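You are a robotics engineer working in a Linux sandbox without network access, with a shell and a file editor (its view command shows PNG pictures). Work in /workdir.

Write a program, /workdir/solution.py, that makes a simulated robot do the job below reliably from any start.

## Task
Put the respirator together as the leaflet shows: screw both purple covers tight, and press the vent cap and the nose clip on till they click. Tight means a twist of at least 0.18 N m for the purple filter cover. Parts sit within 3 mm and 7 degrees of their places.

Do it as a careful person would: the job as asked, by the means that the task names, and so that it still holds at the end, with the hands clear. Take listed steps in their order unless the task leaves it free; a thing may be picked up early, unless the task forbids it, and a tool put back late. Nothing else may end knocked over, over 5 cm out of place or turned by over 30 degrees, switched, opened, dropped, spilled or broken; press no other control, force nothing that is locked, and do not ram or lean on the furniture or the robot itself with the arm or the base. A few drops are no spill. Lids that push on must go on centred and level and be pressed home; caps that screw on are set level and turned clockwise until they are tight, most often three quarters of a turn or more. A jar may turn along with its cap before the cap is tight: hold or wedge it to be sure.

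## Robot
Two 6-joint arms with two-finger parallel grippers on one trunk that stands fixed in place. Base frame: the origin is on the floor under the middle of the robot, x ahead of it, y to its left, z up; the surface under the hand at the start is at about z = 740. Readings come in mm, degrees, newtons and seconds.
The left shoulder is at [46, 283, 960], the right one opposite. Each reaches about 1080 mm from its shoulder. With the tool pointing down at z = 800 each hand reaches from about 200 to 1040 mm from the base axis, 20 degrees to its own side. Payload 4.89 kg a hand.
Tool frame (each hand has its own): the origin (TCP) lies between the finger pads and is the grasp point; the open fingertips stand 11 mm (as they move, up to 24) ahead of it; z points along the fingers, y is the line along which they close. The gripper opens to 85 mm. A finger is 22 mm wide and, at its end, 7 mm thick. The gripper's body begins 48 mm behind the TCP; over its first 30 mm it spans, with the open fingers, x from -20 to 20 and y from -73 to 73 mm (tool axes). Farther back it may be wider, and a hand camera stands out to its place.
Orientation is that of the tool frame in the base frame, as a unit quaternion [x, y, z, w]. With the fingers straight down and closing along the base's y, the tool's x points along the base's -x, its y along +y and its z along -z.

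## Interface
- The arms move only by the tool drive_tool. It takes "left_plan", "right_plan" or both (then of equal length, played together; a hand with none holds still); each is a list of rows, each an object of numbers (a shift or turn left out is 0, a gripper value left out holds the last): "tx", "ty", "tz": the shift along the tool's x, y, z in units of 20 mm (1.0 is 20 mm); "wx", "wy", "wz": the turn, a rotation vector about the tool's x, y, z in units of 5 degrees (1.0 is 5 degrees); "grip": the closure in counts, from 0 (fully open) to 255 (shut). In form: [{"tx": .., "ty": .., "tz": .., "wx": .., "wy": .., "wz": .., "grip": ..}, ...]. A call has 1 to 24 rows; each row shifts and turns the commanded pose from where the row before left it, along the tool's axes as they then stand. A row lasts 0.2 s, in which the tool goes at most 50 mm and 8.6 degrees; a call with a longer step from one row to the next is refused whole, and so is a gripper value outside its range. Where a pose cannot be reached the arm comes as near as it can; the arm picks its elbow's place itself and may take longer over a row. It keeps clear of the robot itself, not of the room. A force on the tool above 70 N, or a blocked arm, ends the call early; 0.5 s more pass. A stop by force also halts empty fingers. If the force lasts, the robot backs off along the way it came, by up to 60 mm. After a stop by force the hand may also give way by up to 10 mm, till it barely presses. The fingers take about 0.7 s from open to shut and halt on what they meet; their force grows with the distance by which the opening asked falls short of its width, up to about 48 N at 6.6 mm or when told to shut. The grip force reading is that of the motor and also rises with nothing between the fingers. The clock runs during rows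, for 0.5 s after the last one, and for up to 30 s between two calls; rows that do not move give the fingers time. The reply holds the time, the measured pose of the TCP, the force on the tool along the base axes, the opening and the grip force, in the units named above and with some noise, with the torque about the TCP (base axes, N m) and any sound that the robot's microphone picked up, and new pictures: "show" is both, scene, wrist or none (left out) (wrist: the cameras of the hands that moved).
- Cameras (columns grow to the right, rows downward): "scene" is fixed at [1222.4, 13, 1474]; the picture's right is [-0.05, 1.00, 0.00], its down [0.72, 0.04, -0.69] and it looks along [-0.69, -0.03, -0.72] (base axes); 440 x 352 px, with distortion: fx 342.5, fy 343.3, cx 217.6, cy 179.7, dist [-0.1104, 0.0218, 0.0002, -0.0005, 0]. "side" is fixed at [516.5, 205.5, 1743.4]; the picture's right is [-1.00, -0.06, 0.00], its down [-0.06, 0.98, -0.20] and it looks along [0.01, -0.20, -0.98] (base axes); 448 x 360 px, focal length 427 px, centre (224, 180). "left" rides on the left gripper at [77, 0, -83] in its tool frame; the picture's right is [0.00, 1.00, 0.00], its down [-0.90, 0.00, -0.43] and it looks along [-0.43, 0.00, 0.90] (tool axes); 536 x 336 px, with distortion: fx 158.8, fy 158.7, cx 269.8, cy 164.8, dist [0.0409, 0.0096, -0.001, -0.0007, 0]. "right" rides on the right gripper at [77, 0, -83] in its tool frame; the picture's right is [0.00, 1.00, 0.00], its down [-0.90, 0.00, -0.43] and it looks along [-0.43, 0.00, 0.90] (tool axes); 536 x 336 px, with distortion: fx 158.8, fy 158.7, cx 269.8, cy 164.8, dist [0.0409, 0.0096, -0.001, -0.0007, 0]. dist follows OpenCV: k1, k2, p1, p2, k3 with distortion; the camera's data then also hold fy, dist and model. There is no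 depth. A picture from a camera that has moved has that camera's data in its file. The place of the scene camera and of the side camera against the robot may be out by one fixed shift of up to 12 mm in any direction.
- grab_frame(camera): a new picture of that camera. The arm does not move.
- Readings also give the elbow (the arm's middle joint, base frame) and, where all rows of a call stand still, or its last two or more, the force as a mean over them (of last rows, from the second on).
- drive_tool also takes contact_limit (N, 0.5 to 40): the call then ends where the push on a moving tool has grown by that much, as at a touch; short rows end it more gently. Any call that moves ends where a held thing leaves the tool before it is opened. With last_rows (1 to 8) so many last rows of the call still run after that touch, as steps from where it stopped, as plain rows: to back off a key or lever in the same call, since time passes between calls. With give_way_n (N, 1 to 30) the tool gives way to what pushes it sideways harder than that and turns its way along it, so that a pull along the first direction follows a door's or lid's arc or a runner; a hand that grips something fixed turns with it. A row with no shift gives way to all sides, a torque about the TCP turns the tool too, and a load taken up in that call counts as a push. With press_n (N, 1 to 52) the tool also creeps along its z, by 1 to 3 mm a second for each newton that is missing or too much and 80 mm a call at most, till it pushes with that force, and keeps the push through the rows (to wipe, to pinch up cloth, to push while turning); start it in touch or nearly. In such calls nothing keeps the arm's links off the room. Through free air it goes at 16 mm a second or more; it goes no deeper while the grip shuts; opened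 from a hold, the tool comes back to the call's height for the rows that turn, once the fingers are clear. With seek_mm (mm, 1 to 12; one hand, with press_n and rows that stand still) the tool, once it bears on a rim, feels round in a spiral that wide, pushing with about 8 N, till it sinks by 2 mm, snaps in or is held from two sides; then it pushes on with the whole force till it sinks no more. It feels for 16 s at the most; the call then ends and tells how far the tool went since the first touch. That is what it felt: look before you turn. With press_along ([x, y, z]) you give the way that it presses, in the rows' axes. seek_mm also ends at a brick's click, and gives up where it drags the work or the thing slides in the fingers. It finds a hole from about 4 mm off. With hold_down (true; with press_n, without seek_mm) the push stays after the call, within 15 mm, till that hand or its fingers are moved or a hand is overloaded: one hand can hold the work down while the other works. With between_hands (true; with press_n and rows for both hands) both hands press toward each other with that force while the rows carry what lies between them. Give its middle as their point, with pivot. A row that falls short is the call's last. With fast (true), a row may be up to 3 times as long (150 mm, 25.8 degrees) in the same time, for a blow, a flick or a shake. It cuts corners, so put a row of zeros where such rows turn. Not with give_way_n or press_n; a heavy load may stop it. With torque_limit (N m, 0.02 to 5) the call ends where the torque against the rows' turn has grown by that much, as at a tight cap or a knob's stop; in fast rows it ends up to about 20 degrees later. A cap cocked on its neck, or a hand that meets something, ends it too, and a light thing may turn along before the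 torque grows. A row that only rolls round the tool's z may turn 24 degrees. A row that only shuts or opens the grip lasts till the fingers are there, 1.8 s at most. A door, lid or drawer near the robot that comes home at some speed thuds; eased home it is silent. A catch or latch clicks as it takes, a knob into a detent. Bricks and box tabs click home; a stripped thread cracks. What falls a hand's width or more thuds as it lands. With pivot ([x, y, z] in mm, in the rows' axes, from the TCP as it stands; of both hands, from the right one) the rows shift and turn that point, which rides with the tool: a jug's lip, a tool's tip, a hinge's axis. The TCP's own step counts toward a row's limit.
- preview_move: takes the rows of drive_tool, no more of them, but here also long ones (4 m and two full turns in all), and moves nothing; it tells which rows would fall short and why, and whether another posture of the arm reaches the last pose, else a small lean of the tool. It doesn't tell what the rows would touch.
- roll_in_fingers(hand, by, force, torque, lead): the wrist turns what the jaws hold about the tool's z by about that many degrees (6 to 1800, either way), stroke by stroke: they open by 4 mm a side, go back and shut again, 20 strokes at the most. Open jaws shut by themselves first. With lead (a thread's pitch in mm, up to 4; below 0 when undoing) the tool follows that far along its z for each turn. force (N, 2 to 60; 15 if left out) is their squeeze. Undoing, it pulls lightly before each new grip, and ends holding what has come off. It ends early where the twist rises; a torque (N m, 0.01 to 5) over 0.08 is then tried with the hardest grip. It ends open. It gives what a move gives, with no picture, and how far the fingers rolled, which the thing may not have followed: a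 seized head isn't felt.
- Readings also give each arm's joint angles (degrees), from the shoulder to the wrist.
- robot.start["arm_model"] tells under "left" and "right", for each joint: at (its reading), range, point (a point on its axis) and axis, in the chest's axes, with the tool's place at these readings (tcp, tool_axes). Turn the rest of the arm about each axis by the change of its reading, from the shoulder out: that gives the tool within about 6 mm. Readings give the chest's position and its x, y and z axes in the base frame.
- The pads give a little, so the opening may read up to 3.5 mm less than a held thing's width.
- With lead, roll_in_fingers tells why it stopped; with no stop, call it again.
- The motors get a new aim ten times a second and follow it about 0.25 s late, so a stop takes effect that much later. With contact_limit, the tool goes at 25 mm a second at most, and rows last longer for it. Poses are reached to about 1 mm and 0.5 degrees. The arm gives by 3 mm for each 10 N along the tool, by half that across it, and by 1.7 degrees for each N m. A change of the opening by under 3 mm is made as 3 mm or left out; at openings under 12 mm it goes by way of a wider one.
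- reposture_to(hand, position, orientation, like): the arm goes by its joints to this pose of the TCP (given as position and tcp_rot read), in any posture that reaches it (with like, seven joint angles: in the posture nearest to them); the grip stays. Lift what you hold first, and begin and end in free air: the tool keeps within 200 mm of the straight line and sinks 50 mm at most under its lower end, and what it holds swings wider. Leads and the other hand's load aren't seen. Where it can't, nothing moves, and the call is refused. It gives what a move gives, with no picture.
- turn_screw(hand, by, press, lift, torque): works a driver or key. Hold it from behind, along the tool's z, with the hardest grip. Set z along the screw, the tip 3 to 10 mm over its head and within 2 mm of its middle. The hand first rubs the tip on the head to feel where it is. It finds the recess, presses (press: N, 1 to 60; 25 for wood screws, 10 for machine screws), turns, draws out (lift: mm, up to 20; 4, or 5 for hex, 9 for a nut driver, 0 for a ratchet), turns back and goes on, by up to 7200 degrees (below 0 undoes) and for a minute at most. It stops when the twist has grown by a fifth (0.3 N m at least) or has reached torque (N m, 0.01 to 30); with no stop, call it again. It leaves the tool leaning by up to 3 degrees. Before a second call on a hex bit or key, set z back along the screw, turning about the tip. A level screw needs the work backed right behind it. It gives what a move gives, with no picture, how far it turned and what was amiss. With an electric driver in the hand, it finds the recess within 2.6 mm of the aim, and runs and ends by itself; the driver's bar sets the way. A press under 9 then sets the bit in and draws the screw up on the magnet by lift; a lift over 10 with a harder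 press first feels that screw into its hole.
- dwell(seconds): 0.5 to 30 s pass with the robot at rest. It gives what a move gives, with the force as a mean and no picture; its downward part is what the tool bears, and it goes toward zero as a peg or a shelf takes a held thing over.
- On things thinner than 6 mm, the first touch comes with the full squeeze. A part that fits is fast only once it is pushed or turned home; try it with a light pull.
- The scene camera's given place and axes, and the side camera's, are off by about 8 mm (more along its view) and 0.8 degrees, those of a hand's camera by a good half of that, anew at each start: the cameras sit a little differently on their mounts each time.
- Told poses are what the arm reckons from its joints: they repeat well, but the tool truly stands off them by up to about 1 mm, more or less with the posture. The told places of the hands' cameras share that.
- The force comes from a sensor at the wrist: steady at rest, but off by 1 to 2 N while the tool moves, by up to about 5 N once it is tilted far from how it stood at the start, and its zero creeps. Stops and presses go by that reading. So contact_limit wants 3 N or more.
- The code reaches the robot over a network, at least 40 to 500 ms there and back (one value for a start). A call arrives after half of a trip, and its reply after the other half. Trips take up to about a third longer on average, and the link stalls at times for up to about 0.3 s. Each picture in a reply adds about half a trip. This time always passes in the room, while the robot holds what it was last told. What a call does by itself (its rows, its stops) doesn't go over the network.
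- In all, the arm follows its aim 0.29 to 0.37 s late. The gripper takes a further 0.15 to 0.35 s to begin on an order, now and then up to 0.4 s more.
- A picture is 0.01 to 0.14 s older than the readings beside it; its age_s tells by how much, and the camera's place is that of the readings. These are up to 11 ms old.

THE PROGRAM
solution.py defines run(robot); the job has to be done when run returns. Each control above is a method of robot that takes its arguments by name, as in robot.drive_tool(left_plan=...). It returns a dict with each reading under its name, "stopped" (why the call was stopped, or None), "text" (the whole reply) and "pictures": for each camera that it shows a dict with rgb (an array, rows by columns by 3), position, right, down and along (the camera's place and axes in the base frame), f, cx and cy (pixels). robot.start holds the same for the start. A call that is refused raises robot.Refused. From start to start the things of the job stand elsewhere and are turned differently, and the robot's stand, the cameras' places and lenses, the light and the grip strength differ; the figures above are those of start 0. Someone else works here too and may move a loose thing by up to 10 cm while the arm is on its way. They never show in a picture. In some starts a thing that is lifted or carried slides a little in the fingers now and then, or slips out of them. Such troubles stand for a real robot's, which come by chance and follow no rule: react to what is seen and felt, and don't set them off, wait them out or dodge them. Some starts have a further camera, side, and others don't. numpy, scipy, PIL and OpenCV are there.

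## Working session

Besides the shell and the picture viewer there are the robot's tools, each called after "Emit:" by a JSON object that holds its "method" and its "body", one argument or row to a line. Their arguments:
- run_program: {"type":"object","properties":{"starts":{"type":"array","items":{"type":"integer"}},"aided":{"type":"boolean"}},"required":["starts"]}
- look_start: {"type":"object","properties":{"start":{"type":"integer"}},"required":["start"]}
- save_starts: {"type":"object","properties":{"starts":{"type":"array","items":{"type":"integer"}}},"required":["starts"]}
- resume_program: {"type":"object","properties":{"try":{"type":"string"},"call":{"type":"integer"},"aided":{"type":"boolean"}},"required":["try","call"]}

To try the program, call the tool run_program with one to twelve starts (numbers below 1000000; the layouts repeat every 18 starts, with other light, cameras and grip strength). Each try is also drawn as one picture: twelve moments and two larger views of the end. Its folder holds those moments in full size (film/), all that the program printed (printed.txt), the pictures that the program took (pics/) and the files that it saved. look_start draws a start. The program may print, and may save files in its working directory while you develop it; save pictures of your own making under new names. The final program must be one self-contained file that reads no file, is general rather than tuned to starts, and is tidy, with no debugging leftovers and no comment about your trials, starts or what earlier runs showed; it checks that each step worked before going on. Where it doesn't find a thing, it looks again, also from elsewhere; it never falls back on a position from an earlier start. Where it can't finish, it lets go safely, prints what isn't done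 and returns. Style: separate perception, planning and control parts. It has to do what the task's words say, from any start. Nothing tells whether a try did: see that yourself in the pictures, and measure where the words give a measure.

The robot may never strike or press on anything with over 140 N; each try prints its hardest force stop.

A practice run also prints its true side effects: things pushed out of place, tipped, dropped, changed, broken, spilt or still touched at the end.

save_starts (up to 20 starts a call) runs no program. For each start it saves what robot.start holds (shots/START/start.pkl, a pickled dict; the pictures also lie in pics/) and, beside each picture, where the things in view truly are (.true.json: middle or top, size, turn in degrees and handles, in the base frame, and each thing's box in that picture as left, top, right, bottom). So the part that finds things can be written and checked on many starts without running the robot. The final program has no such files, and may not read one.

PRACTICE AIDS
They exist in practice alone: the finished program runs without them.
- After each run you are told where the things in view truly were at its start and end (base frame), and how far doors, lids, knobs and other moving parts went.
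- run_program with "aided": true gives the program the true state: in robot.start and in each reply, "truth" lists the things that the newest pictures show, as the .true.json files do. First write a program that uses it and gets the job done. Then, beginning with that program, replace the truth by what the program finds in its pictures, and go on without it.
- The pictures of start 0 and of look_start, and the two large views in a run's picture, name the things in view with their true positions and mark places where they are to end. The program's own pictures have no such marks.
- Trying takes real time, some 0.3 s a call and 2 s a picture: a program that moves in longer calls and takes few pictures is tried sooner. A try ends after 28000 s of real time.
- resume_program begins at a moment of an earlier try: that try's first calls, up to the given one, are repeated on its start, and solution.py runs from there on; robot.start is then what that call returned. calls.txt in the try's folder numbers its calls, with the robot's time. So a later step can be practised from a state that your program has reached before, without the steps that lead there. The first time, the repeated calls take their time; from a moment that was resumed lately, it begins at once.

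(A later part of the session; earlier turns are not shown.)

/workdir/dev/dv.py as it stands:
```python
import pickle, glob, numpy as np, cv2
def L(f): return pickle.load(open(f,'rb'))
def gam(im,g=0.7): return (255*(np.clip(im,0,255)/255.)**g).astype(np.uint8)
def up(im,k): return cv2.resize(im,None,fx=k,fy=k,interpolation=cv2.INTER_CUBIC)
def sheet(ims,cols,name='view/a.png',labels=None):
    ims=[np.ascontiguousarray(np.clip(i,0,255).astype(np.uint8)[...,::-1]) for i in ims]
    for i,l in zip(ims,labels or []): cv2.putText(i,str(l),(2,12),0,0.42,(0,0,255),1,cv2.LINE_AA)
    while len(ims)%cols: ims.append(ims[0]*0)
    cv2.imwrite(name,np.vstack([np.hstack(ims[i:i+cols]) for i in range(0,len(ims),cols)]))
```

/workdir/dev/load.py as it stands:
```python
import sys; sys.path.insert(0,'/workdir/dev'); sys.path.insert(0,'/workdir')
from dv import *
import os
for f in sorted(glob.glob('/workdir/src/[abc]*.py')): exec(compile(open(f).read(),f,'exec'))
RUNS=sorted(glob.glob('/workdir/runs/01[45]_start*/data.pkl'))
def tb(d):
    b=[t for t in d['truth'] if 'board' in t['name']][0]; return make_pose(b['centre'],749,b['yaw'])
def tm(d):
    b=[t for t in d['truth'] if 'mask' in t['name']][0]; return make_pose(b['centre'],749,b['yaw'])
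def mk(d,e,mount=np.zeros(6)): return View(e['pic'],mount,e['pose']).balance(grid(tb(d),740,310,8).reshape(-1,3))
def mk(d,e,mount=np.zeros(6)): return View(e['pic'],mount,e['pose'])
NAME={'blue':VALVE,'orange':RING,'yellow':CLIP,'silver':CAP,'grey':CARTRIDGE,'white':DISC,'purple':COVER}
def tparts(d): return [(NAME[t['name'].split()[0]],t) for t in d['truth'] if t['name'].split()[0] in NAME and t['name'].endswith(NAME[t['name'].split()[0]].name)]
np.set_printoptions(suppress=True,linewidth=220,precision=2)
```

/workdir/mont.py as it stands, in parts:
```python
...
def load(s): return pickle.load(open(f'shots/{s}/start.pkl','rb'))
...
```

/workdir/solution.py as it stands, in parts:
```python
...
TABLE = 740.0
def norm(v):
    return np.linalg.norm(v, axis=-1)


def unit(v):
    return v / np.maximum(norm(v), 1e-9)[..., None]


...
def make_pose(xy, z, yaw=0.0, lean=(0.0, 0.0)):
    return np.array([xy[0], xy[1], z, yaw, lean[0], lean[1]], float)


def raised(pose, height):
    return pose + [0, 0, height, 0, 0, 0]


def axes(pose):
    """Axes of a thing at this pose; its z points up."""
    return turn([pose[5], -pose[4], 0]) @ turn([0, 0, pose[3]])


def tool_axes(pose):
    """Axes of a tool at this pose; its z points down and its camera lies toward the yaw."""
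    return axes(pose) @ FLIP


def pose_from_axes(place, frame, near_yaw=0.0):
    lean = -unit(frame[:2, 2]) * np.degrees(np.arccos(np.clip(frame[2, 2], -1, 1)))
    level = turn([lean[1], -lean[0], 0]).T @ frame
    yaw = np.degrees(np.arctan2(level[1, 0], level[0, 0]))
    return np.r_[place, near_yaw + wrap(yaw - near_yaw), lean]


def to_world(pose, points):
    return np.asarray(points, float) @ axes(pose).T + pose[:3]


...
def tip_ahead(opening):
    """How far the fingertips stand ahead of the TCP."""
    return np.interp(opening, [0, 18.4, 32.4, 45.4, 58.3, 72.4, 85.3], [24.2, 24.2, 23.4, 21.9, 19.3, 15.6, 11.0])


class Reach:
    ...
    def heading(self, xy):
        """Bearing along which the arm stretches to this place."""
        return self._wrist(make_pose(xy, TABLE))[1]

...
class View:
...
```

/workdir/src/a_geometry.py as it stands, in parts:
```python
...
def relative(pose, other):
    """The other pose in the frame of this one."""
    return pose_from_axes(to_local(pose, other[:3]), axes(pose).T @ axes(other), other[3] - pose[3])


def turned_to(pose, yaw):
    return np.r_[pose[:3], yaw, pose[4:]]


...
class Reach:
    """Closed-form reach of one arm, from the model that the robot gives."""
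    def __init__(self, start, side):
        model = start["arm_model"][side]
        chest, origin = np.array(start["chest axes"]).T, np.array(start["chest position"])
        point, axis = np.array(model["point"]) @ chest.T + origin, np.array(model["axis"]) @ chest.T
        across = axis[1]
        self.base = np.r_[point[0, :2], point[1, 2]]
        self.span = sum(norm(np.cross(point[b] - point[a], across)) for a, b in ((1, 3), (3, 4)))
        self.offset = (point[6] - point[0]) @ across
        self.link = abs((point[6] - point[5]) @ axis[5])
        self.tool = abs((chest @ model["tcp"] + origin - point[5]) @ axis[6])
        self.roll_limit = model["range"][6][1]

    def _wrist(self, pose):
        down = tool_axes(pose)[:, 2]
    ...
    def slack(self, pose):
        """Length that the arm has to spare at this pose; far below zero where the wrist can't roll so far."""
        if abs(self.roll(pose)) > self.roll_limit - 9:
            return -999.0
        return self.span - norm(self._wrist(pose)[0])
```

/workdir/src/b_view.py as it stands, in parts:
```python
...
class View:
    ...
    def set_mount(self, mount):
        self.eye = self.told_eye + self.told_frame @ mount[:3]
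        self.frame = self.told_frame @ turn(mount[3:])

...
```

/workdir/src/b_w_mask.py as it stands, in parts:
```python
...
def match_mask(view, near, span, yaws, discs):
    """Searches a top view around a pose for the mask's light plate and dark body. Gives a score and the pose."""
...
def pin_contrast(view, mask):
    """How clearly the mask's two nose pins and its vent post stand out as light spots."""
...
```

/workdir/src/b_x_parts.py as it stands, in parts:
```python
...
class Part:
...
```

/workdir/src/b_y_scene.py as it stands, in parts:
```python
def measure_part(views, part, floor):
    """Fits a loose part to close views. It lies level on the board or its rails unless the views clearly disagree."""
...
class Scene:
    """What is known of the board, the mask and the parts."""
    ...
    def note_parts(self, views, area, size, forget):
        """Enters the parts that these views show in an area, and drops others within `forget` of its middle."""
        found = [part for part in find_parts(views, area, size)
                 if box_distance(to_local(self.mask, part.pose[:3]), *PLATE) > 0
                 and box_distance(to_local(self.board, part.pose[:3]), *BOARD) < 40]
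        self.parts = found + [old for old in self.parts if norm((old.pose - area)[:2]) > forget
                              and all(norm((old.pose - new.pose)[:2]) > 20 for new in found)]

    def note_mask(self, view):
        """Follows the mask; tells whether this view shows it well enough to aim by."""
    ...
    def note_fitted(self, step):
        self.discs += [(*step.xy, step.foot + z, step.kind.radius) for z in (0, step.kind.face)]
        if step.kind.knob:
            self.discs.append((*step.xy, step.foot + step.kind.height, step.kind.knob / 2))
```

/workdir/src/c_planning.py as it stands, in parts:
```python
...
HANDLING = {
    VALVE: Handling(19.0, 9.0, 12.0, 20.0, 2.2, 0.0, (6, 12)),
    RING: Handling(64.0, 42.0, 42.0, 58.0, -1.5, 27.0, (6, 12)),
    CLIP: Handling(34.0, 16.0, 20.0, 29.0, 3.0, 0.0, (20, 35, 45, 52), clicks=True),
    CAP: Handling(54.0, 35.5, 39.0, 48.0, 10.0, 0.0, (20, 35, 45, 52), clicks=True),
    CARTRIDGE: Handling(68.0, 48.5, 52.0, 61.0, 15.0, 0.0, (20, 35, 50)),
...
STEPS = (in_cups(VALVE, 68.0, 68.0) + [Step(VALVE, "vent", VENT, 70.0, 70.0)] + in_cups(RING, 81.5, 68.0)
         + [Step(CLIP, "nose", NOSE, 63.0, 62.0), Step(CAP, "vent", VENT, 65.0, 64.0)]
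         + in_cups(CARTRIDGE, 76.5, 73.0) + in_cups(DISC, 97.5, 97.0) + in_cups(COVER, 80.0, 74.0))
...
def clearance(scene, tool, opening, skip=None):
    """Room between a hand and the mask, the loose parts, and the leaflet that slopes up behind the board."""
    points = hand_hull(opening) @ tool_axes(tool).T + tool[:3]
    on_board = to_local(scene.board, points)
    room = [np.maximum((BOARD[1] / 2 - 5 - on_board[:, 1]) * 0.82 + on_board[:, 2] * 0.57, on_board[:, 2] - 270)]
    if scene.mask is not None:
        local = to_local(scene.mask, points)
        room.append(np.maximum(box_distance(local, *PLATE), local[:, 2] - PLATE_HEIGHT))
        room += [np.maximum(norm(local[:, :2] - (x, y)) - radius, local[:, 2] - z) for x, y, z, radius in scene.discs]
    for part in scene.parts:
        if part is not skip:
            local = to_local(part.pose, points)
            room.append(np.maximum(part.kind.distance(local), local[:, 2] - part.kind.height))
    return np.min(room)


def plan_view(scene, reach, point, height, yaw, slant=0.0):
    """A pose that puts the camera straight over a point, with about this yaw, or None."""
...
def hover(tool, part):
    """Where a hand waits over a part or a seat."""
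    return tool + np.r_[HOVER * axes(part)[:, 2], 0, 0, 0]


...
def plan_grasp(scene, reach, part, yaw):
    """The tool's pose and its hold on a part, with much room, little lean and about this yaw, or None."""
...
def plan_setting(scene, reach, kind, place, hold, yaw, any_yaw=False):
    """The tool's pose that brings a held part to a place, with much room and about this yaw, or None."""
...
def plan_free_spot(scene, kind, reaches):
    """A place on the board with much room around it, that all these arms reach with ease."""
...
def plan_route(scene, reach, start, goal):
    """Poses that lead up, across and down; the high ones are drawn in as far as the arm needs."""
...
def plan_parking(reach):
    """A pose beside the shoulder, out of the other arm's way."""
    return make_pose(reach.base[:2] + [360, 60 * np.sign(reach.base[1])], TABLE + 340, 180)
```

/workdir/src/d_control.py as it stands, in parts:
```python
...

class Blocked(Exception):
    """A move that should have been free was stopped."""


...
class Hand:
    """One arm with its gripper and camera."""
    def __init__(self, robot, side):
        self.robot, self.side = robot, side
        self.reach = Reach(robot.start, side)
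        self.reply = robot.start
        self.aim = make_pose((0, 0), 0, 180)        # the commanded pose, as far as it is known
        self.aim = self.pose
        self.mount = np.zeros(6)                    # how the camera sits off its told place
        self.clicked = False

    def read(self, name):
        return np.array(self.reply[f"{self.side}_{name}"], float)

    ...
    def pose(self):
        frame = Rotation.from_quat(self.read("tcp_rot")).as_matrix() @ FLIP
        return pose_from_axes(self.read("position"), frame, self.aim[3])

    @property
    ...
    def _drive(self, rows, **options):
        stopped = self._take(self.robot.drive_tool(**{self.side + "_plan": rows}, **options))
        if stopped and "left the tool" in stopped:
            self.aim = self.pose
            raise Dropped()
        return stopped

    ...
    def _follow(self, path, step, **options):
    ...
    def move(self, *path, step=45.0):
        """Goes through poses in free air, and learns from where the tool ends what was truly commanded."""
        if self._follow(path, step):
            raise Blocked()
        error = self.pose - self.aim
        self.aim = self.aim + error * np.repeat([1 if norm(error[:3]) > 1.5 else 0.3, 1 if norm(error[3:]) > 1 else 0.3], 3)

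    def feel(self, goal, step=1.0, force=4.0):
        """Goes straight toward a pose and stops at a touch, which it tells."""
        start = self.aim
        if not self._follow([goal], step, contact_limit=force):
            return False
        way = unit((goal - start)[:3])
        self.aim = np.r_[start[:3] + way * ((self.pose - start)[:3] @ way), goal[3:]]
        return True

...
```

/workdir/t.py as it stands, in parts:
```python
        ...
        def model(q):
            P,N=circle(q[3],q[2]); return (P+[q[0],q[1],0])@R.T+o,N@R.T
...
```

View /workdir/view/a.png

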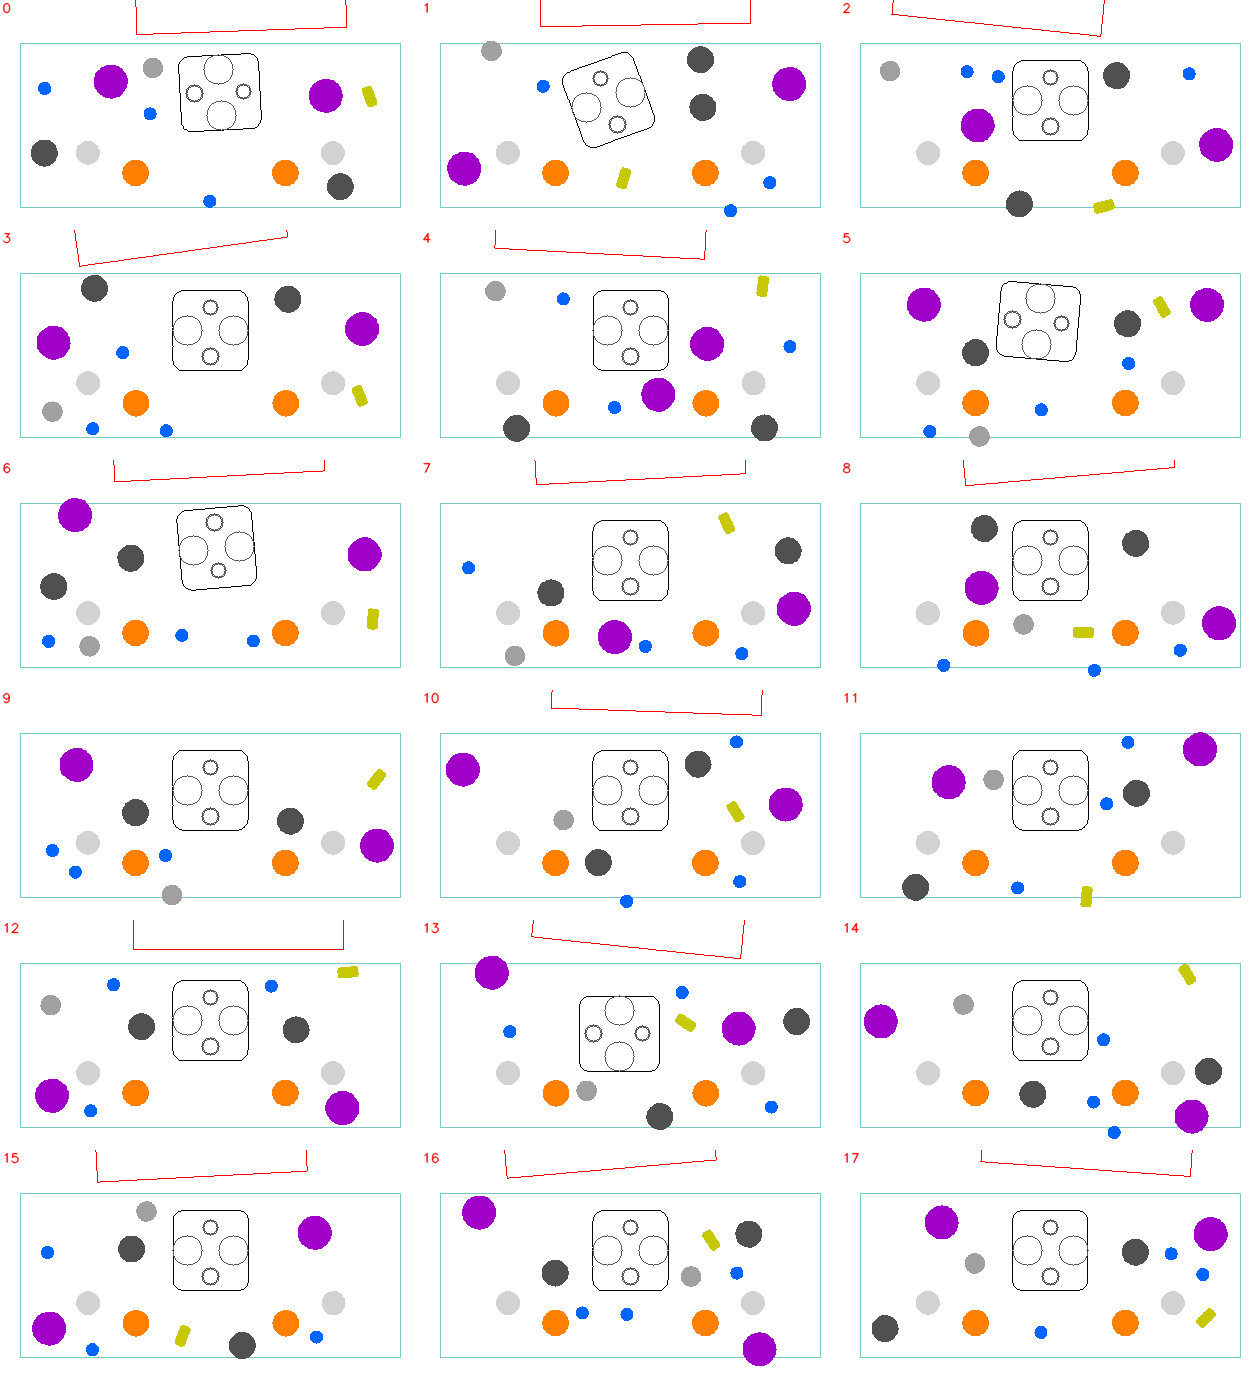

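```bash
cd /workdir; sed -i 's|(BOARD\[1\] / 2 - 5 - on_board|(BOARD[1] / 2 + 7 - on_board|' src/c_planning.py; python3 - <<'E'
s=open('src/d_control.py').read()
s=s.replace('''class Blocked(''','''GIVE = 0.4                                  # mm by which an arm yields along the tool for each newton
TIGHT = 0.42                                # N m; well over the twist that counts as tight


class Blocked(''').replace('======\n\n\nGIVE','======\n\nGIVE')
a=s.index('    def feel(')
s=s[:a]+'''    def settle(self, goal):
        """Makes up for what a move has missed."""
        for _ in range(3):
            self.move(goal)
            if norm((self.pose - goal)[:3]) < 0.6:
                break

    def feel(self, goal, step=2.0, force=4.0):
        """Goes straight toward a pose and stops at a touch, which it tells."""
        start = self.aim
        if not self._follow([goal], step, contact_limit=force):
            return False
        way = unit((goal - start)[:3])
        self.aim = np.r_[start[:3] + way * ((self.pose - start)[:3] @ way), goal[3:]]
        return True

    def press(self, force, rows=({},) * 4, **options):
        """Pushes along the fingers while the rows run. Gives the pose under that push and why it was stopped."""
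        stopped = self._drive(list(rows), press_n=force, **options)
        self.aim = turned_to(self.aim, self.aim[3] - 5 * sum(row.get("wz", 0) for row in rows) * (not stopped))
        if stopped:
            self.aim = turned_to(self.aim, self.reach.unwound(self.pose))
        pose = self.pose
        self.aim = np.r_[pose[:3] + GIVE * max(self.read("ft_force")[2], 0) * tool_axes(pose)[:, 2], pose[3], self.aim[4:]]
        return pose, stopped

    def grip(self, opening):
        counts = np.interp(opening, [0, 4.3, 11.2, 18.4, 32.4, 45.4, 58.3, 72.4, 85.3],
                           [255, 240, 220, 200, 160, 120, 80, 40, 0])
        self._drive([{"grip": float(counts)}])

    def rest(self):
        self._take(self.robot.dwell(seconds=0.5))

    def look(self):
        self.rest()
        return View(self.robot.grab_frame(camera=self.side)["pictures"][self.side], self.mount, self.pose)

    def screw(self, loose, most=1200.0):
        """Turns a held cap clockwise until it is tight, and tells the turn, or None.

        It pushes all the while, so that the work can't turn along.
        """
        limit, turned, careful = self.reach.roll_limit - 12, 0.0, 0
        idle = self.read("moment")[2]
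        self.grip(0)
        while turned < most:
            before = self.roll
            if limit - before < 20:
                pose = self.pose
                self.move(pose)
                self.grip(loose)
                self.move(turned_to(pose, pose[3] + before + limit))
                self.settle(turned_to(pose, pose[3] + before + limit))
                self.grip(0)
            elif careful:
                self.press(18, [{"wz": 0.3}] * 2 + [{}] * 2)
                careful -= 1
            else:
                rows = [{"wz": 2.0}] * min(int((limit - before) / 10), 22) + [{}] * 2
                careful = 15 * bool(self.press(12, rows, torque_limit=0.2)[1])
            turned += max(self.roll - before, 0)
            if self.read("moment")[2] - idle > TIGHT:
                return turned
        return None
'''
s=s.replace('''        self.aim = turned_to(self.aim, self.aim[3] - 5 * sum(row.get("wz", 0) for row in rows) * (not stopped))
        if stopped:
            self.aim = turned_to(self.aim, self.reach.unwound(self.pose))
''','')
s=s.replace('''        return pose_from_axes(self.read("position"), frame, self.aim[3])
''','''        place = self.read("position")
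        return pose_from_axes(place, frame, self.reach.heading(place) + 180 - self.roll)

    @property
    def roll(self):
        return self.read("joint angles")[-1]
''')
s=s.replace('''        self.aim = make_pose((0, 0), 0, 180)        # the commanded pose, as far as it is known
        self.aim = self.pose
''','''        self.aim = self.pose                        # the commanded pose, as far as it is known
''')
open('src/d_control.py','w').write(s)
E
cat > src/e_job.py <<'E'


# ======================================================================================
# The job
# ======================================================================================

TRIES = 6
CALIBRATION = ((-155, 250, 0), (-155, 320, 16), (-90, 320, 0), (-90, 250, 12), (0, 250, 0),      # roll, height, slant
               (0, 310, 0), (90, 250, 0), (90, 320, 12), (155, 320, 0), (155, 250, 16))


class Failed(Exception):
    """An attempt did not work; the text says what was seen."""


class Job:
    def __init__(self, robot):
        self.robot = robot
        self.hands = [Hand(robot, side) for side in ("right", "left")]
        self.working = list(self.hands)     # the hands that are not parked
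        self.scene = Scene(make_pose((700, 0), TABLE + BOARD_HEIGHT))

    # ---- Moving about. ----

    def park(self, hand):
        if hand in self.working:
            hand.move(*plan_route(self.scene, hand.reach, hand.aim, plan_parking(hand.reach)))
            self.working.remove(hand)

    def go(self, hand, goal):
        for other in self.hands:
            if other is not hand:
                self.park(other)
        self.working = [hand]
        hand.move(*plan_route(self.scene, hand.reach, hand.aim, goal))

    def look_at(self, hand, point, height=255.0, yaw=None, slant=0.0):
        pose = plan_view(self.scene, hand.reach, point, height, hand.aim[3] if yaw is None else yaw, slant)
        if pose is None:
            raise Failed("no view from above is in reach")
        self.go(hand, pose)
        return hand.look()

    def nearest_hands(self, point):
        return sorted(self.hands, key=lambda hand: norm(point[:2] - hand.reach.base[:2]))

    # ---- Finding things. ----

    def find_board(self):
        pictures = self.robot.start["pictures"]
        tools = {hand.side: hand.pose for hand in self.hands}
        board = find_board([View(picture, tool=tools.get(name)) for name, picture in pictures.items()])
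        if board is None:
            board = find_board([self.look_at(hand, np.array([x, hand.reach.base[1] / 3]), 450, 180)
                                for hand in self.hands for x in (400, 700)])
        if board is None:
            raise Failed("the board is not in sight")
        self.scene.board = board

    def sweep(self, height=300.0):
        """Views of the whole board from above, each with the hand that took it."""
        board, views = self.scene.board, []
        for x in (350, 200, 50, -50, -200, -350):
            hand = self.nearest_hands(to_world(board, [np.sign(x) * 300, 0, 0]))[0]
            views.append((hand, self.look_at(hand, to_world(board, [x, 0, 0]), height, board[3] + 180 * (x < 0))))
        return views

    def calibrate(self, hand):
        scene = self.scene
        for _ in range(3):
            yaws = scene.mask[3] + np.arange(0, 180, 5)
            view = self.look_at(hand, scene.mask, 300)
            scene.mask = match_mask(view, scene.mask, 130, yaws, scene.discs)[1]
            ahead = hand.reach.heading(scene.mask) + 180
            views = [self.look_at(hand, scene.mask, height, ahead - roll, slant)
                     for roll, height, slant in CALIBRATION[::1 if hand.roll < 0 else -1]]
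            mount, mask, shares = calibrate(views, scene.mask, scene.discs)
            scene.mask = max((turned_to(mask, mask[3] + half) for half in (0, 180)),
                             key=lambda pose: sum(pin_contrast(view, pose) for view in views))
            if np.sort(shares)[1] > 0.25:
                hand.mount = mount
                return
        raise Failed(f"the {hand.side} camera does not show the mask clearly")

    def take_stock(self):
        scene = self.scene
        self.find_board()
        views = self.sweep()
        scene.mask = max((match_mask(view, make_pose(view.eye, scene.floor), 150, np.arange(0, 180, 15), scene.discs)
                          for _, view in views), key=lambda match: match[0])[1]
        for hand in sorted(self.hands, key=lambda hand: hand not in self.working):
            self.calibrate(hand)
        for hand, view in views:
            view.set_mount(hand.mount)
        views = [view for _, view in views]
        scene.board = find_board(views)
        scene.note_parts(views, scene.board, np.add(BOARD, 60), np.inf)
        scene.rails = [part.pose[:2] for part in scene.parts if part.kind.stand]

    def locate_mask(self, hand):
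        for height, spin in ((285, 0), (285, 0), (340, 90), (285, 0)):
            view = self.look_at(hand, self.scene.mask, height, hand.aim[3] + spin)
            if self.scene.note_mask(view):
                return view
        raise Failed("the mask is not in sight")

    def locate(self, kind):
        """A loose part of this kind, seen from straight above, with the view."""
        scene = self.scene
        for sweep_height in (None, 300, 360):
            if sweep_height:
                scene.note_parts([view for _, view in self.sweep(sweep_height)], scene.board, np.add(BOARD, 60), np.inf)
            for _ in range(4):
                known = [part for part in scene.parts if part.kind is kind]
                if not known:
                    break
                aim = max(known, key=lambda part: min(part.score, 0.6) - norm(part.pose[:2] - self.working[0].aim[:2]) / 2e4)
                view = self.look_at(self.choose_hand(aim), aim.pose)
                scene.note_parts([view], aim.pose, (260, 260), 50)
                for part in scene.parts:
                    if part.kind is kind and norm((part.pose - aim.pose)[:2]) < 30:
                        return part, view
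        raise Failed(f"no loose {kind.name} is in sight")

    def choose_hand(self, part):
        """The hand that can do most with a part: take it and fit it, or else take it with the least lean."""
        def worth(hand):
            grasp = plan_grasp(self.scene, hand.reach, part, hand.aim[3])
            if grasp is None:
                return -np.inf
            return -abs(grasp[1][4]) + self.fits(hand, self.step, grasp[1])

        return max(self.nearest_hands(part.pose), key=worth)

    def fits(self, hand, step, hold):
        seat = step.seat(self.scene.mask, step.rest)
        return not hold[4] and plan_setting(self.scene, hand.reach, step.kind, seat, hold, 180) is not None

    # ---- Handling parts. ----

    def pick(self, kind):
        """Takes a loose part. Gives the hand and its hold."""
        scene, handling = self.scene, HANDLING[kind]
        part, view = self.locate(kind)
        hand, views = self.working[0], [view]
        part.pose = measure_part(views, part, scene.floor)[0]
        hand.grip(handling.wide)
        for _ in range(4):
            grasp = plan_grasp(scene, hand.reach, part, hand.aim[3])
            if grasp is None:
                raise Failed(f"the {kind.name} is out of reach")
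            tool, hold = grasp
            change = hover(tool, part.pose) - hand.aim
            if len(views) > 1 and norm(change[:3]) < 5 and norm(change[3:]) < 12:
                break
            self.go(hand, hover(tool, part.pose))
            views.append(hand.look())
            part.pose, share = measure_part(views, part, scene.floor)
            if share < 0.4:
                part.score /= 2
                raise Failed(f"the {kind.name} is not where it was")
        way = np.r_[axes(part.pose)[:, 2], 0, 0, 0]
        hand.move(hover(tool, part.pose))
        touched = hand.feel(tool + 6 * way, step=5.0, force=6.0)
        if not touched:
            hand.settle(tool + 6 * way)
            touched = hand.feel(tool) and (hand.pose - tool) @ way > 2
        if touched:
            hand.move(hover(tool, part.pose))
            raise Failed(f"the fingers met something over the {kind.name}")
        hand.grip(handling.shut)
        hold = np.r_[relative(turned_to(part.pose, tool[3]), hand.pose)[:3] * [1, 0, 1], hold[3:]]
        scene.parts.remove(part)
        hand.move(hover(tool, part.pose), step=20.0)
        return hand, hold

    def ferry(self, hand, kind, hold):
        """Sets a held part down where either hand reaches it well."""
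        scene = self.scene
        spot = plan_free_spot(scene, kind, [each.reach for each in self.hands])
        tool = plan_setting(scene, hand.reach, kind, spot, hold, hand.aim[3], any_yaw=True)
        self.go(hand, hover(tool, spot))
        hand.feel(raised(tool, 10), step=5.0, force=6.0) or hand.feel(raised(tool, -4))
        hand.grip(HANDLING[kind].wide)
        hand.move(hover(tool, spot), step=20.0)
        scene.parts.append(Part(kind, turned_to(spot, tool[3])))

    def place(self, hand, step, hold):
        scene, handling = self.scene, HANDLING[step.kind]
        self.locate_mask(hand)
        seat = step.seat(scene.mask, step.rest)
        tool = plan_setting(scene, hand.reach, step.kind, seat, hold, hand.aim[3])
        self.go(hand, hover(tool, seat))
        hand.clicked = False
        first = 26 if step.kind is COVER else 14
        hand.settle(raised(tool, first))
        hand.feel(raised(tool, -4 * (step.kind is not RING)))
        print("   rests", (hand.pose - tool)[:3].round(1), hand.read("ft_force"))
        if step.kind is COVER:
            print("   turned", hand.screw(handling.loose), hand.pose[2] - tool[2], hand.read("moment"))
            hand.move(hand.pose)
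        hand.grip(handling.loose)
        top = step.foot + step.kind.height
        over = make_pose(seat, scene.floor + top + tip_ahead(handling.tamp), hand.aim[3])
        hand.move(raised(over, 18), step=10.0)
        hand.grip(handling.tamp)
        hand.feel(raised(over, -4))
        for force in handling.forces:
            pose = hand.press(force)[0]
            print("   tamp", force, (pose - over)[:3].round(1), hand.clicked)
            if hand.clicked if handling.clicks else pose[2] - over[2] < 1.5:
                break
        hand.move(raised(over, 30), step=10.0)
        scene.note_fitted(step)

    def attempt(self, step):
        self.step = step
        hand, hold = self.pick(step.kind)
        if not self.fits(hand, step, hold):
            self.ferry(hand, step.kind, hold)
            hand, hold = self.pick(step.kind)
        self.place(hand, step, hold)

    def run(self):
        self.take_stock()
        for step in STEPS:
            for _ in range(TRIES):
                try:
                    self.attempt(step)
                    break
                except Failed as failure:
                    print(failure)
        self.locate_mask(self.working[0])
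        for hand in self.hands:
            self.park(hand)


def run(robot):
    Job(robot).run()
E
cat > dev/trace.py <<'E'


# ---- development harness ----
import pickle, sys, time, traceback
np.set_printoptions(suppress=True, linewidth=200, precision=1)
LOG = []; TRUTH = {}
def _where():
    f = sys._getframe(2); names = []
    while f and len(names) < 8:
        if f.f_code.co_name not in ('look', 'look_at', '_w', '<listcomp>', '<genexpr>', 'run', '_run', 'attempt', '_look'): names.append(f.f_code.co_name)
        f = f.f_back
    return names[0]
def _look(self):
    self.rest(); r = self.robot.grab_frame(camera=self.side); j = JOB[0]
    LOG.append(dict(tag=_where(), side=self.side, pic=r['pictures'][self.side], pose=self.pose, mount=self.mount, truth=r.get('truth'), opening=self.opening,
                    step=STEPS.index(j.step) if getattr(j, 'step', None) else -1, time=self.reply['time'], mask=j.scene.mask, hold=JOB[1], grip=float(self.read('grip_force'))))
    return View(r['pictures'][self.side], self.mount, self.pose)
Hand.look = _look
JOB = [None, None]
def _trace(cls, name, show):
    inner = getattr(cls, name)
    def _w(self, *a, **k):
        try: r = inner(self, *a, **k)
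        except Exception as e:
            print(f'  !{name}: {type(e).__name__} {e}'); raise
        text = show(self, r, *a, **k)
        if text: print(text)
        return r
    setattr(cls, name, _w)
def _pick(j, r, kind):
    h = r[0]; JOB[1] = r[1]
    return f'[{len(LOG)}] t={h.reply["time"]:.0f} pick {kind.name} {h.side} at {h.pose} hold {r[1]} w={h.opening} g={h.read("grip_force")}'
_trace(Job, 'pick', _pick)
_trace(Job, 'calibrate', lambda j, r, h: f'calibrated {h.side} {h.mount} mask {j.scene.mask}')
_trace(Job, 'take_stock', lambda j, r: 'stock ' + ' '.join(f'{p.kind.name.split()[-1]}:{p.score:.2f}' for p in j.scene.parts))
_trace(Job, 'ferry', lambda j, r, *a: f'   ferried to {j.scene.parts[-1].pose}')
_take = Hand._take
def _take2(self, reply):
    heard = [l for l in reply['text'].splitlines() if 'heard' in l]
    s = reply['stopped']
    if heard or (s and 'force on the tool changed' not in s): print('     *', reply['time'], heard, (s or '')[:110])
    return _take(self, reply)
Hand._take = _take2
def run(robot):
    JOB[0] = Job(robot); t = time.process_time()
    try: JOB[0].run()
    except Exception: traceback.print_exc(file=sys.stdout)
    print('cpu', round(time.process_time() - t), 'pics', len(LOG))
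    pickle.dump(dict(start=dict(robot.start), log=LOG), open('data.pkl', 'wb'))
E
cat > build.sh <<'E'
#!/bin/sh
cd /workdir; cat src/*.py > solution.py; [ "$1" = final ] || cat dev/trace.py >> solution.py; python3 -m py_compile solution.py && wc -l solution.py
E
chmod +x build.sh; ./build.sh
```

```text
1182 solution.py
```

Emit:
{"method": "run_program", "body": {
  "starts": [0],
  "aided": true
}}

```text
start 0: the program ran to its end; ended at 4223 s after 2846 calls; force stops 0; side effects: none; picture: runs/016_start0/film.png
truly, at the start (base frame, mm): respirator mask middle [643.0, -133.0, 789.0], turned 138.0 degrees; blue valve disc middle [897.0, 109.0, 754.0], turned 109.0 degrees; blue valve disc middle [504.0, 35.0, 754.0], turned 28.0 degrees; blue valve disc middle [712.0, -4.0, 754.0], turned -107.0 degrees; orange sealing ring middle [649.0, 100.0, 759.0], turned -135.0 degrees; grey filter cartridge middle [806.0, 201.0, 762.0], turned -36.0 degrees; white filter disc middle [745.0, 139.0, 759.0], turned -135.0 degrees; orange sealing ring middle [437.0, -112.0, 759.0], turned -135.0 degrees; grey filter cartridge middle [340.0, -170.0, 762.0], turned 132.0 degrees; white filter disc middle [398.0, -207.0, 759.0], turned -135.0 degrees; purple filter cover middle [813.0, 6.0, 769.0], turned 67.0 degrees; purple filter cover middle [489.0, -278.0, 769.0], turned -147.0 degrees; silver vent cap middle [773.0, -73.0, 759.0], turned 140.0 degrees; yellow nose clip middle [426.0, -339.0, 755.0], turned 155.0 degrees; leaflet middle [770.0, -317.0, 873.0], turned -133.0 degrees; teal project board middle [610.0, -73.0, 748.0], turned -135.0 degrees
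truly, at the end (base frame, mm): respirator mask middle [644.0, -133.0, 789.0], turned 138.0 degrees; blue valve disc middle [897.0, 109.0, 754.0], turned 109.0 degrees; blue valve disc middle [504.0, 35.0, 754.0], turned 28.0 degrees; blue valve disc middle [712.0, -4.0, 754.0], turned -107.0 degrees; orange sealing ring middle [649.0, 100.0, 759.0], turned -135.0 degrees; grey filter cartridge middle [806.0, 201.0, 762.0], turned -36.0 degrees; white filter disc middle [745.0, 139.0, 759.0], turned -135.0 degrees; orange sealing ring middle [437.0, -112.0, 759.0], turned -135.0 degrees; grey filter cartridge middle [340.0, -170.0, 762.0], turned 132.0 degrees; white filter disc middle [398.0, -207.0, 759.0], turned -135.0 degrees; purple filter cover middle [813.0, 6.0, 769.0], turned 67.0 degrees; purple filter cover middle [391.0, -331.0, 777.0], turned 60.0 degrees; silver vent cap middle [773.0, -73.0, 759.0], turned 140.0 degrees; yellow nose clip middle [426.0, -338.0, 755.0], turned 155.0 degrees; teal project board middle [610.0, -73.0, 748.0], turned -135.0 degrees; leaflet middle [770.0, -317.0, 873.0], turned -133.0 degrees
 disc is in sight
no loose filter disc is in sight
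  !pick: Failed no loose filter disc is in sight
no loose filter disc is in sight
  !pick: Failed no loose filter disc is in sight
no loose filter disc is in sight
  !pick: Failed no loose filter disc is in sight
no loose filter disc is in sight
  !pick: Failed no loose filter disc is in sight
no loose filter disc is in sight
  !pick: Failed no loose filter disc is in sight
no loose filter disc is in sight
  !pick: Failed no loose filter disc is in sight
no loose filter disc is in sight
  !pick: Failed no loose filter disc is in sight
no loose filter disc is in sight
  !pick: Failed no loose filter disc is in sight
no loose filter disc is in sight
  !pick: Failed no loose filter disc is in sight
no loose filter disc is in sight
  !pick: Failed no loose filter disc is in sight
no loose filter disc is in sight
  !pick: Failed no loose filter disc is in sight
no loose filter disc is in sight
  !pick: Failed the filter cover is not where it was
the filter cover is not where it was
  !pick: Failed the filter cover is not where it was
the filter cover is not where it was
  !pick: Failed the filter cover is out of reach
the filter cover is out of reach
  !pick: Failed the filter cover is out of reach
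the filter cover is out of reach
  !pick: Failed the filter cover is not where it was
the filter cover is not where it was
  !pick: Failed the filter cover is not where it was
the filter cover is not where it was
[626] t=3924 pick filter cover right at [ 473.2 -274.6  833.3  348.9   42.    -8.1] hold [-15.2   0.   35.4   0.    0.    0. ] w=65.9 g=27.9
the mask is not in sight
  !pick: Failed no loose filter cover is in sight
no loose filter cover is in sight
  !pick: Failed no loose filter cover is in sight
no loose filter cover is in sight
     * 4148.8 ['heard: thud'] 
  !pick: Failed the filter cover is not where it was
the filter cover is not where it was
  !pick: Failed the filter cover is not where it was
the filter cover is not where it was
  !pick: Failed the filter cover is not where it was
the filter cover is not where it was
Traceback (most recent call last):
  File "solution.py", line 1179, in run
    try: JOB[0].run()
         ~~~~~~~~~~^^
  File "solution.py", line 1127, in run
    self.locate_mask(self.working[0])
    ~~~~~~~~~~~~~~~~^^^^^^^^^^^^^^^^^
  File "solution.py", line 999, in locate_mask
    raise Failed("the mask is not in sight")
<run_path>.Failed: the mask is not in sight
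cpu 507 pics 689
```

```bash
cd /workdir; head -30 runs/016_start0/printed.txt; cat > dev/pics.py <<'E'
exec(open('dev/load.py').read())
d=L(sys.argv[1]+'/data.pkl'); idx=eval(sys.argv[2]); k=float(sys.argv[3]) if len(sys.argv)>3 else 1
ims=[up(gam(d['log'][i]['pic']['rgb'],.8),k) for i in idx]
sheet(ims,max(1,int(1650/ims[0].shape[1])),labels=[f"{i} {d['log'][i]['tag']} {d['log'][i]['side']} step {d['log'][i]['step']}" for i in idx])
E
python3 dev/pics.py runs/016_start0 "[0,1,2,3,4,5,6,7,8,17,18,28]"
```

```text
calibrated left [ 2.1 -2.3  6.5  0.4 -0.2  0.3] mask [ 643.9 -136.1  749.   137.8    0.     0. ]
calibrated right [ 0.1 -0.6 -0.8 -0.7 -0.4 -0.1] mask [ 642.3 -132.2  749.   138.1    0.     0. ]
stock cover:1.00 ring:1.00 clip:0.98 disc:0.98 disc:0.94 disc:0.92 ring:0.92 disc:0.90 cartridge:0.77 cap:0.73 cover:0.53 clip:0.47 clip:0.42 clip:0.42 clip:0.39 clip:0.38 clip:0.37 clip:0.32 clip:0.32 clip:0.31 clip:0.31 clip:0.30 ring:0.29 cartridge:0.29 ring:0.28 ring:0.24 cartridge:0.20
[41] t=250 pick valve disc right at [ 653.9 -164.2 1008.8  181.4    0.5   -1.9] hold [ 81.2   0.  223.4   0.    0.    0. ] w=9.4 g=0.0
the mask is not in sight
[57] t=370 pick valve disc right at [ 651.2 -175.7 1029.4  181.6    0.4   -0.5] hold [-146.1    0.   218.4    0.     0.     0. ] w=9.4 g=0.1
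the mask is not in sight
[73] t=488 pick valve disc right at [ 654.3 -172.7  978.6  180.2    0.5    0.2] hold [ 89.3   0.  207.5   0.    0.    0. ] w=9.4 g=0.1
the mask is not in sight
[89] t=606 pick valve disc right at [ 646.7 -175.2 1008.1  181.9   -0.1   -1.8] hold [ 89.5   0.  223.5   0.    0.    0. ] w=7.6 g=0.0
the mask is not in sight
[105] t=725 pick valve disc right at [ 646.7 -177.8 1009.8  180.3   -0.4   -3. ] hold [-169.7    0.   211.6    0.     0.     0. ] w=7.6 g=0.0
the mask is not in sight
[121] t=842 pick valve disc right at [ 647.2 -180.7  979.2  180.3    0.8    1.1] hold [ 93.7   0.  229.9   0.    0.    0. ] w=8.6 g=0.0
the mask is not in sight
[137] t=958 pick valve disc right at [ 648.  -182.2  979.2  180.     0.3    0.7] hold [-110.9    0.   218.9    0.     0.     0. ] w=8.6 g=0.0
the mask is not in sight
[153] t=1076 pick valve disc right at [ 644.5 -184.2  979.4  180.1    0.3    0.7] hold [-186.8    0.   210.5    0.     0.     0. ] w=9.7 g=0.1
the mask is not in sight
[168] t=1185 pick valve disc right at [ 640.2 -190.4  980.8  179.4    0.5    0.6] hold [-160.     0.   215.8    0.     0.     0. ] w=9.4 g=0.1
the mask is not in sight
[183] t=1296 pick valve disc right at [ 633.9 -201.3 1035.6  179.9    0.2    0.2] hold [-93.8   0.  228.1   0.    0.    0. ] w=10.1 g=0.1
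the mask is not in sight
[198] t=1408 pick valve disc right at [ 624.1 -210.9 1039.5  179.7   -0.    -0.1] hold [-184.     0.   215.1    0.     0.     0. ] w=10.1 g=0.1
the mask is not in sight
[213] t=1518 pick valve disc right at [ 616.1 -220.6 1042.1  180.    -0.2    0.1] hold [-110.5    0.   224.2    0.     0.     0. ] w=10.1 g=0.1
the mask is not in sight
[228] t=1630 pick valve disc right at [ 609.9 -229.8 1045.7  180.     0.1   -0.1] hold [-54.3   0.  236.8   0.    0.    0. ] w=10.1 g=0.1
the mask is not in sight
[243] t=1742 pick valve disc right at [ 605.2 -237.3 1048.1  180.3    0.    -0.1] hold [-60.4   0.  238.8   0.    0.    0. ] w=10.1 g=0.0
```

View /workdir/view/a.png

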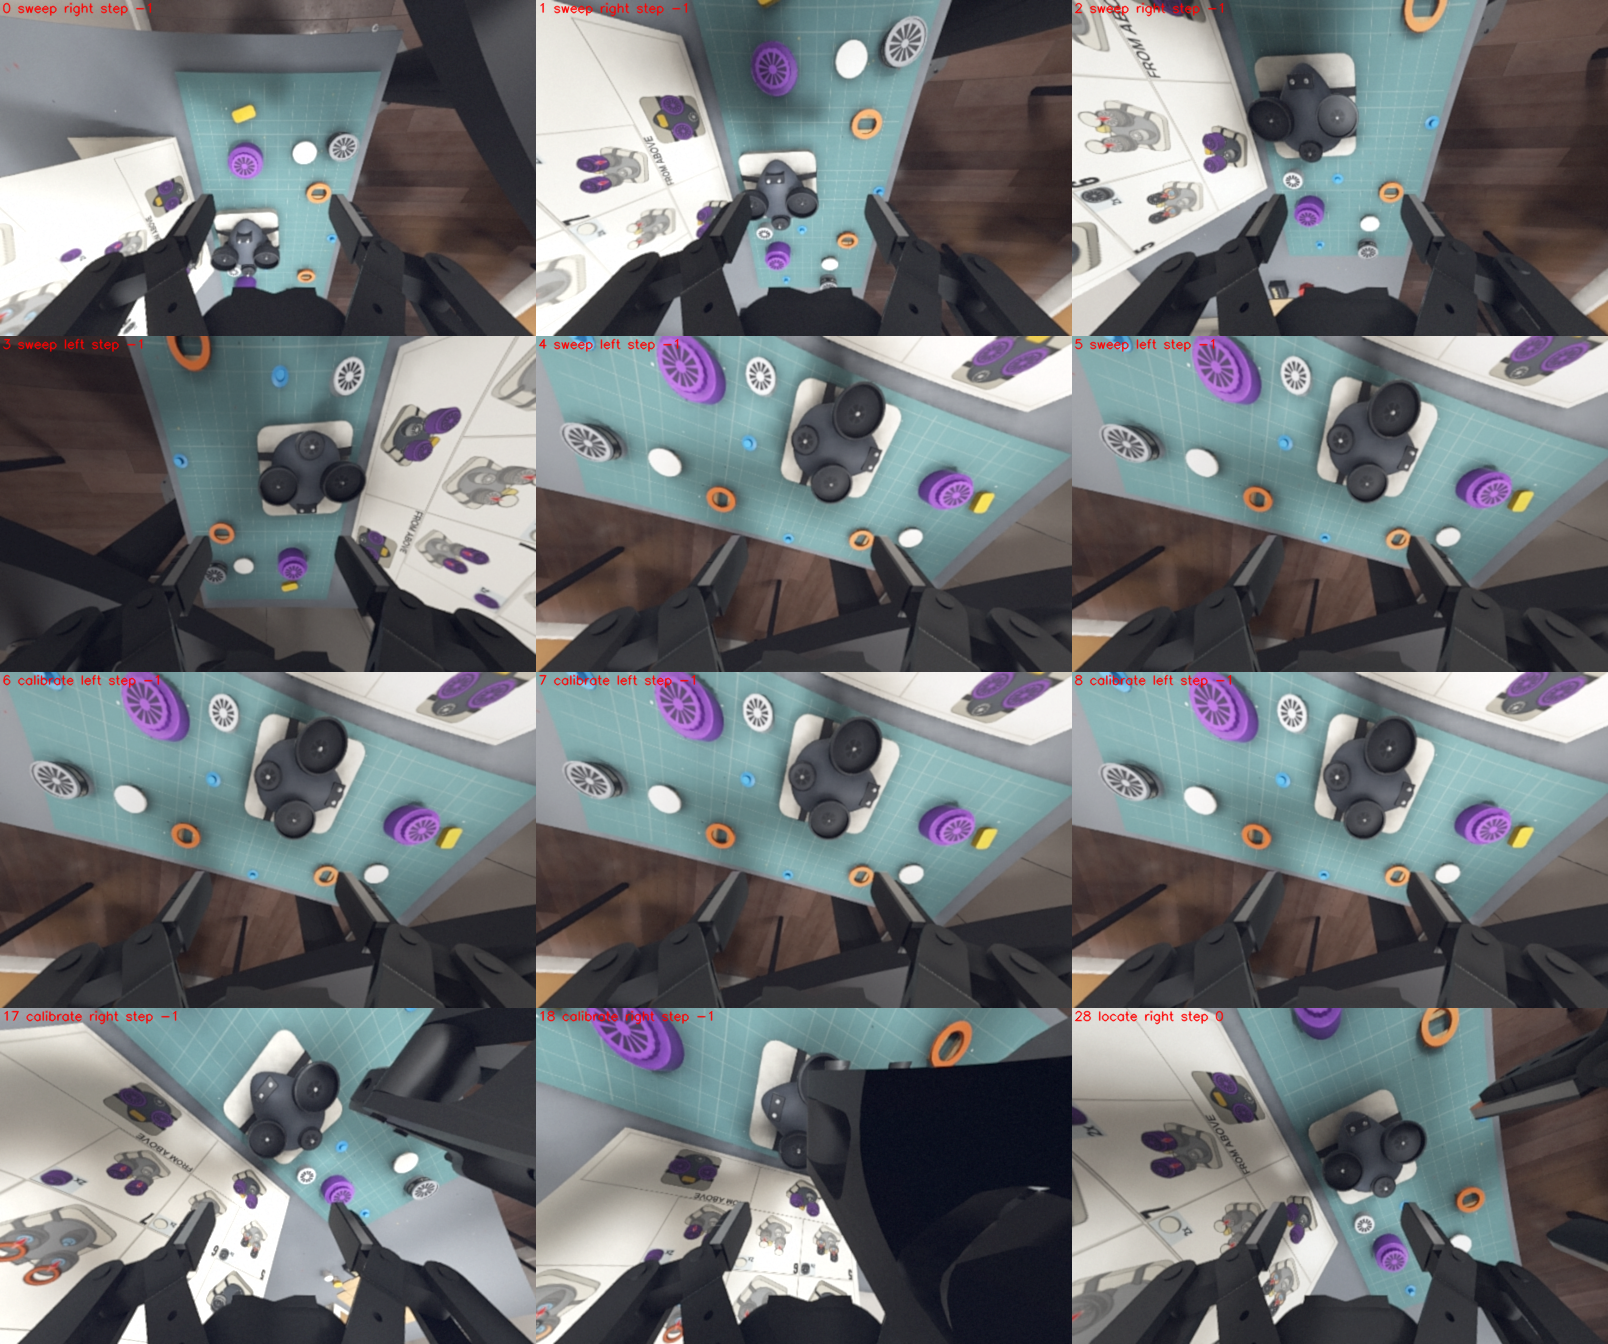

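```bash
cd /workdir; python3 - <<'E'
exec(open('dev/load.py').read())
d=L('runs/016_start0/data.pkl'); R={k:Reach(d['start'],k) for k in('left','right')}
for e in d['log'][:20]: print(e['tag'],e['side'],e['pose'],round(R[e['side']].roll(e['pose'])),round(R[e['side']].slack(e['pose'])),e['time'])
print(d['start']['left_joint angles'],d['start']['left_position'],d['start']['arm_model']['left']['range'])
E
head -32 runs/016_start0/calls.txt | cut -c1-250; ls runs/016_start0
```

```text
sweep right [ 417.4  -279.7   966.2   225.03   -0.21   -0.09] -44 457 7.5
sweep right [ 524.1  -174.1   965.7   225.03   -0.21   -0.09] -32 339 11.2
sweep right [630.3  -68.2  966.3  225.03   0.06   0.15] -25 208 14.9
sweep left [605.8  -91.9  965.6  404.92   0.17   0.19] -258 -999 25.2
sweep left [626.4  -72.8  965.8  333.98   0.05   0.22] -185 -999 32.2
sweep left [625.5  -74.   965.9  333.51   0.05   0.7 ] -185 -999 36.3
calibrate left [624.3  -75.   965.9  333.51   0.52   0.7 ] -185 -999 44.9
calibrate left [623.2  -77.3  964.8  333.51   0.52   0.7 ] -185 -999 49.3
calibrate left [622.5  -77.9  964.8  332.93   0.52   0.7 ] -184 -999 52.2
calibrate left [622.5  -77.9  964.8  332.93   0.52   0.7 ] -184 -999 55.2
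calibrate left [622.7  -79.   964.8  332.93   0.52   0.7 ] -185 -999 58.2
calibrate left [621.2  -80.5  964.7  332.93   0.99   1.18] -185 -999 62.3
calibrate left [621.2  -81.7  964.7  332.46   1.     1.17] -184 -999 66.4
calibrate left [620.4  -82.7  964.8  332.46   1.02   1.76] -185 -999 70.4
calibrate left [619.5  -83.7  964.7  332.46   1.02   1.76] -185 -999 74.6
calibrate left [618.5  -85.9  964.8  331.98   1.03   1.75] -185 -999 78.7
calibrate left [617.4  -86.7  964.8  331.98   1.39   2.25] -185 -999 82.8
calibrate right [ 685.7  -167.7   977.7   182.52    2.89    4.19] 7 218 91.9
calibrate right [ 669.4  -163.8   967.1   157.22    5.65    4.83] 32 248 96.9
calibrate right [ 669.4  -163.8   967.    157.22    5.65    4.83] 32 248 99.8
[5.9, 8.7, 0.0, 99.4, 108.1, 90.0, 5.9] [579.8, 231.4, 1016.3] [[-170.0, 170.0], [-95.0, 112.0], [0.0, 0.0], [2.0, 164.0], [-66.0, 273.0], [-170.0, 170.0], [-175.0, 175.0]]
1 3.7 s drive_tool
2 6.2 s drive_tool
3 7.5 s dwell
4 7.7 s grab_frame
5 10.0 s drive_tool
6 11.2 s dwell
7 11.5 s grab_frame
8 13.7 s drive_tool
9 14.9 s dwell
10 15.2 s grab_frame
11 18.9 s drive_tool
12 24.0 s drive_tool
13 25.2 s dwell
14 25.4 s grab_frame
15 28.7 s drive_tool
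16 29.8 s drive_tool
17 30.9 s drive_tool
18 32.2 s dwell
19 32.4 s grab_frame
20 34.0 s drive_tool
21 35.1 s drive_tool
22 36.3 s dwell
23 36.5 s grab_frame
24 41.5 s drive_tool
25 42.6 s drive_tool
26 43.7 s drive_tool
27 44.9 s dwell
28 45.1 s grab_frame
29 48.1 s drive_tool
30 49.3 s dwell
31 49.6 s grab_frame
32 51.0 s drive_tool
calls.txt
data.pkl
film
film.png
pics
printed.txt
solution.py
```

```bash
cd /workdir; python3 - <<'E'
s=open('src/a_geometry.py').read()
s=s.replace('''        self.roll_limit = model["range"][6][1]
''','''        self.roll_limit = model["range"][6][1]
        self.roll_sense = np.sign((chest @ model["tcp"] + origin - point[5]) @ axis[6])
''')
open('src/a_geometry.py','w').write(s)
s=open('src/d_control.py').read()
s=s.replace('return self.read("joint angles")[-1]','return self.reach.roll_sense * self.read("joint angles")[-1]')
s=s.replace('''            raise Blocked()
        error = self.pose - self.aim
''','''            raise Blocked("the hand met something on its way")
        error = self.pose - self.aim
        if norm(error[:3]) > 10 or norm(error[3:]) > 6:
            self.aim = self.pose
            raise Blocked("the arm fell short")
''')
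open('src/d_control.py','w').write(s)
s=open('src/e_job.py').read()
s=s.replace('''                    print(failure)
''','''                    print(failure)
            else:
                return
''').replace("TRIES = 6","TRIES = 2")
open('src/e_job.py','w').write(s)
exec(open('dev/load.py').read())
d=L('runs/016_start0/data.pkl'); print([Reach(d['start'],k).roll_sense for k in('left','right')])
E
./build.sh
```

```text
[np.float64(-1.0), np.float64(1.0)]
1188 solution.py
```

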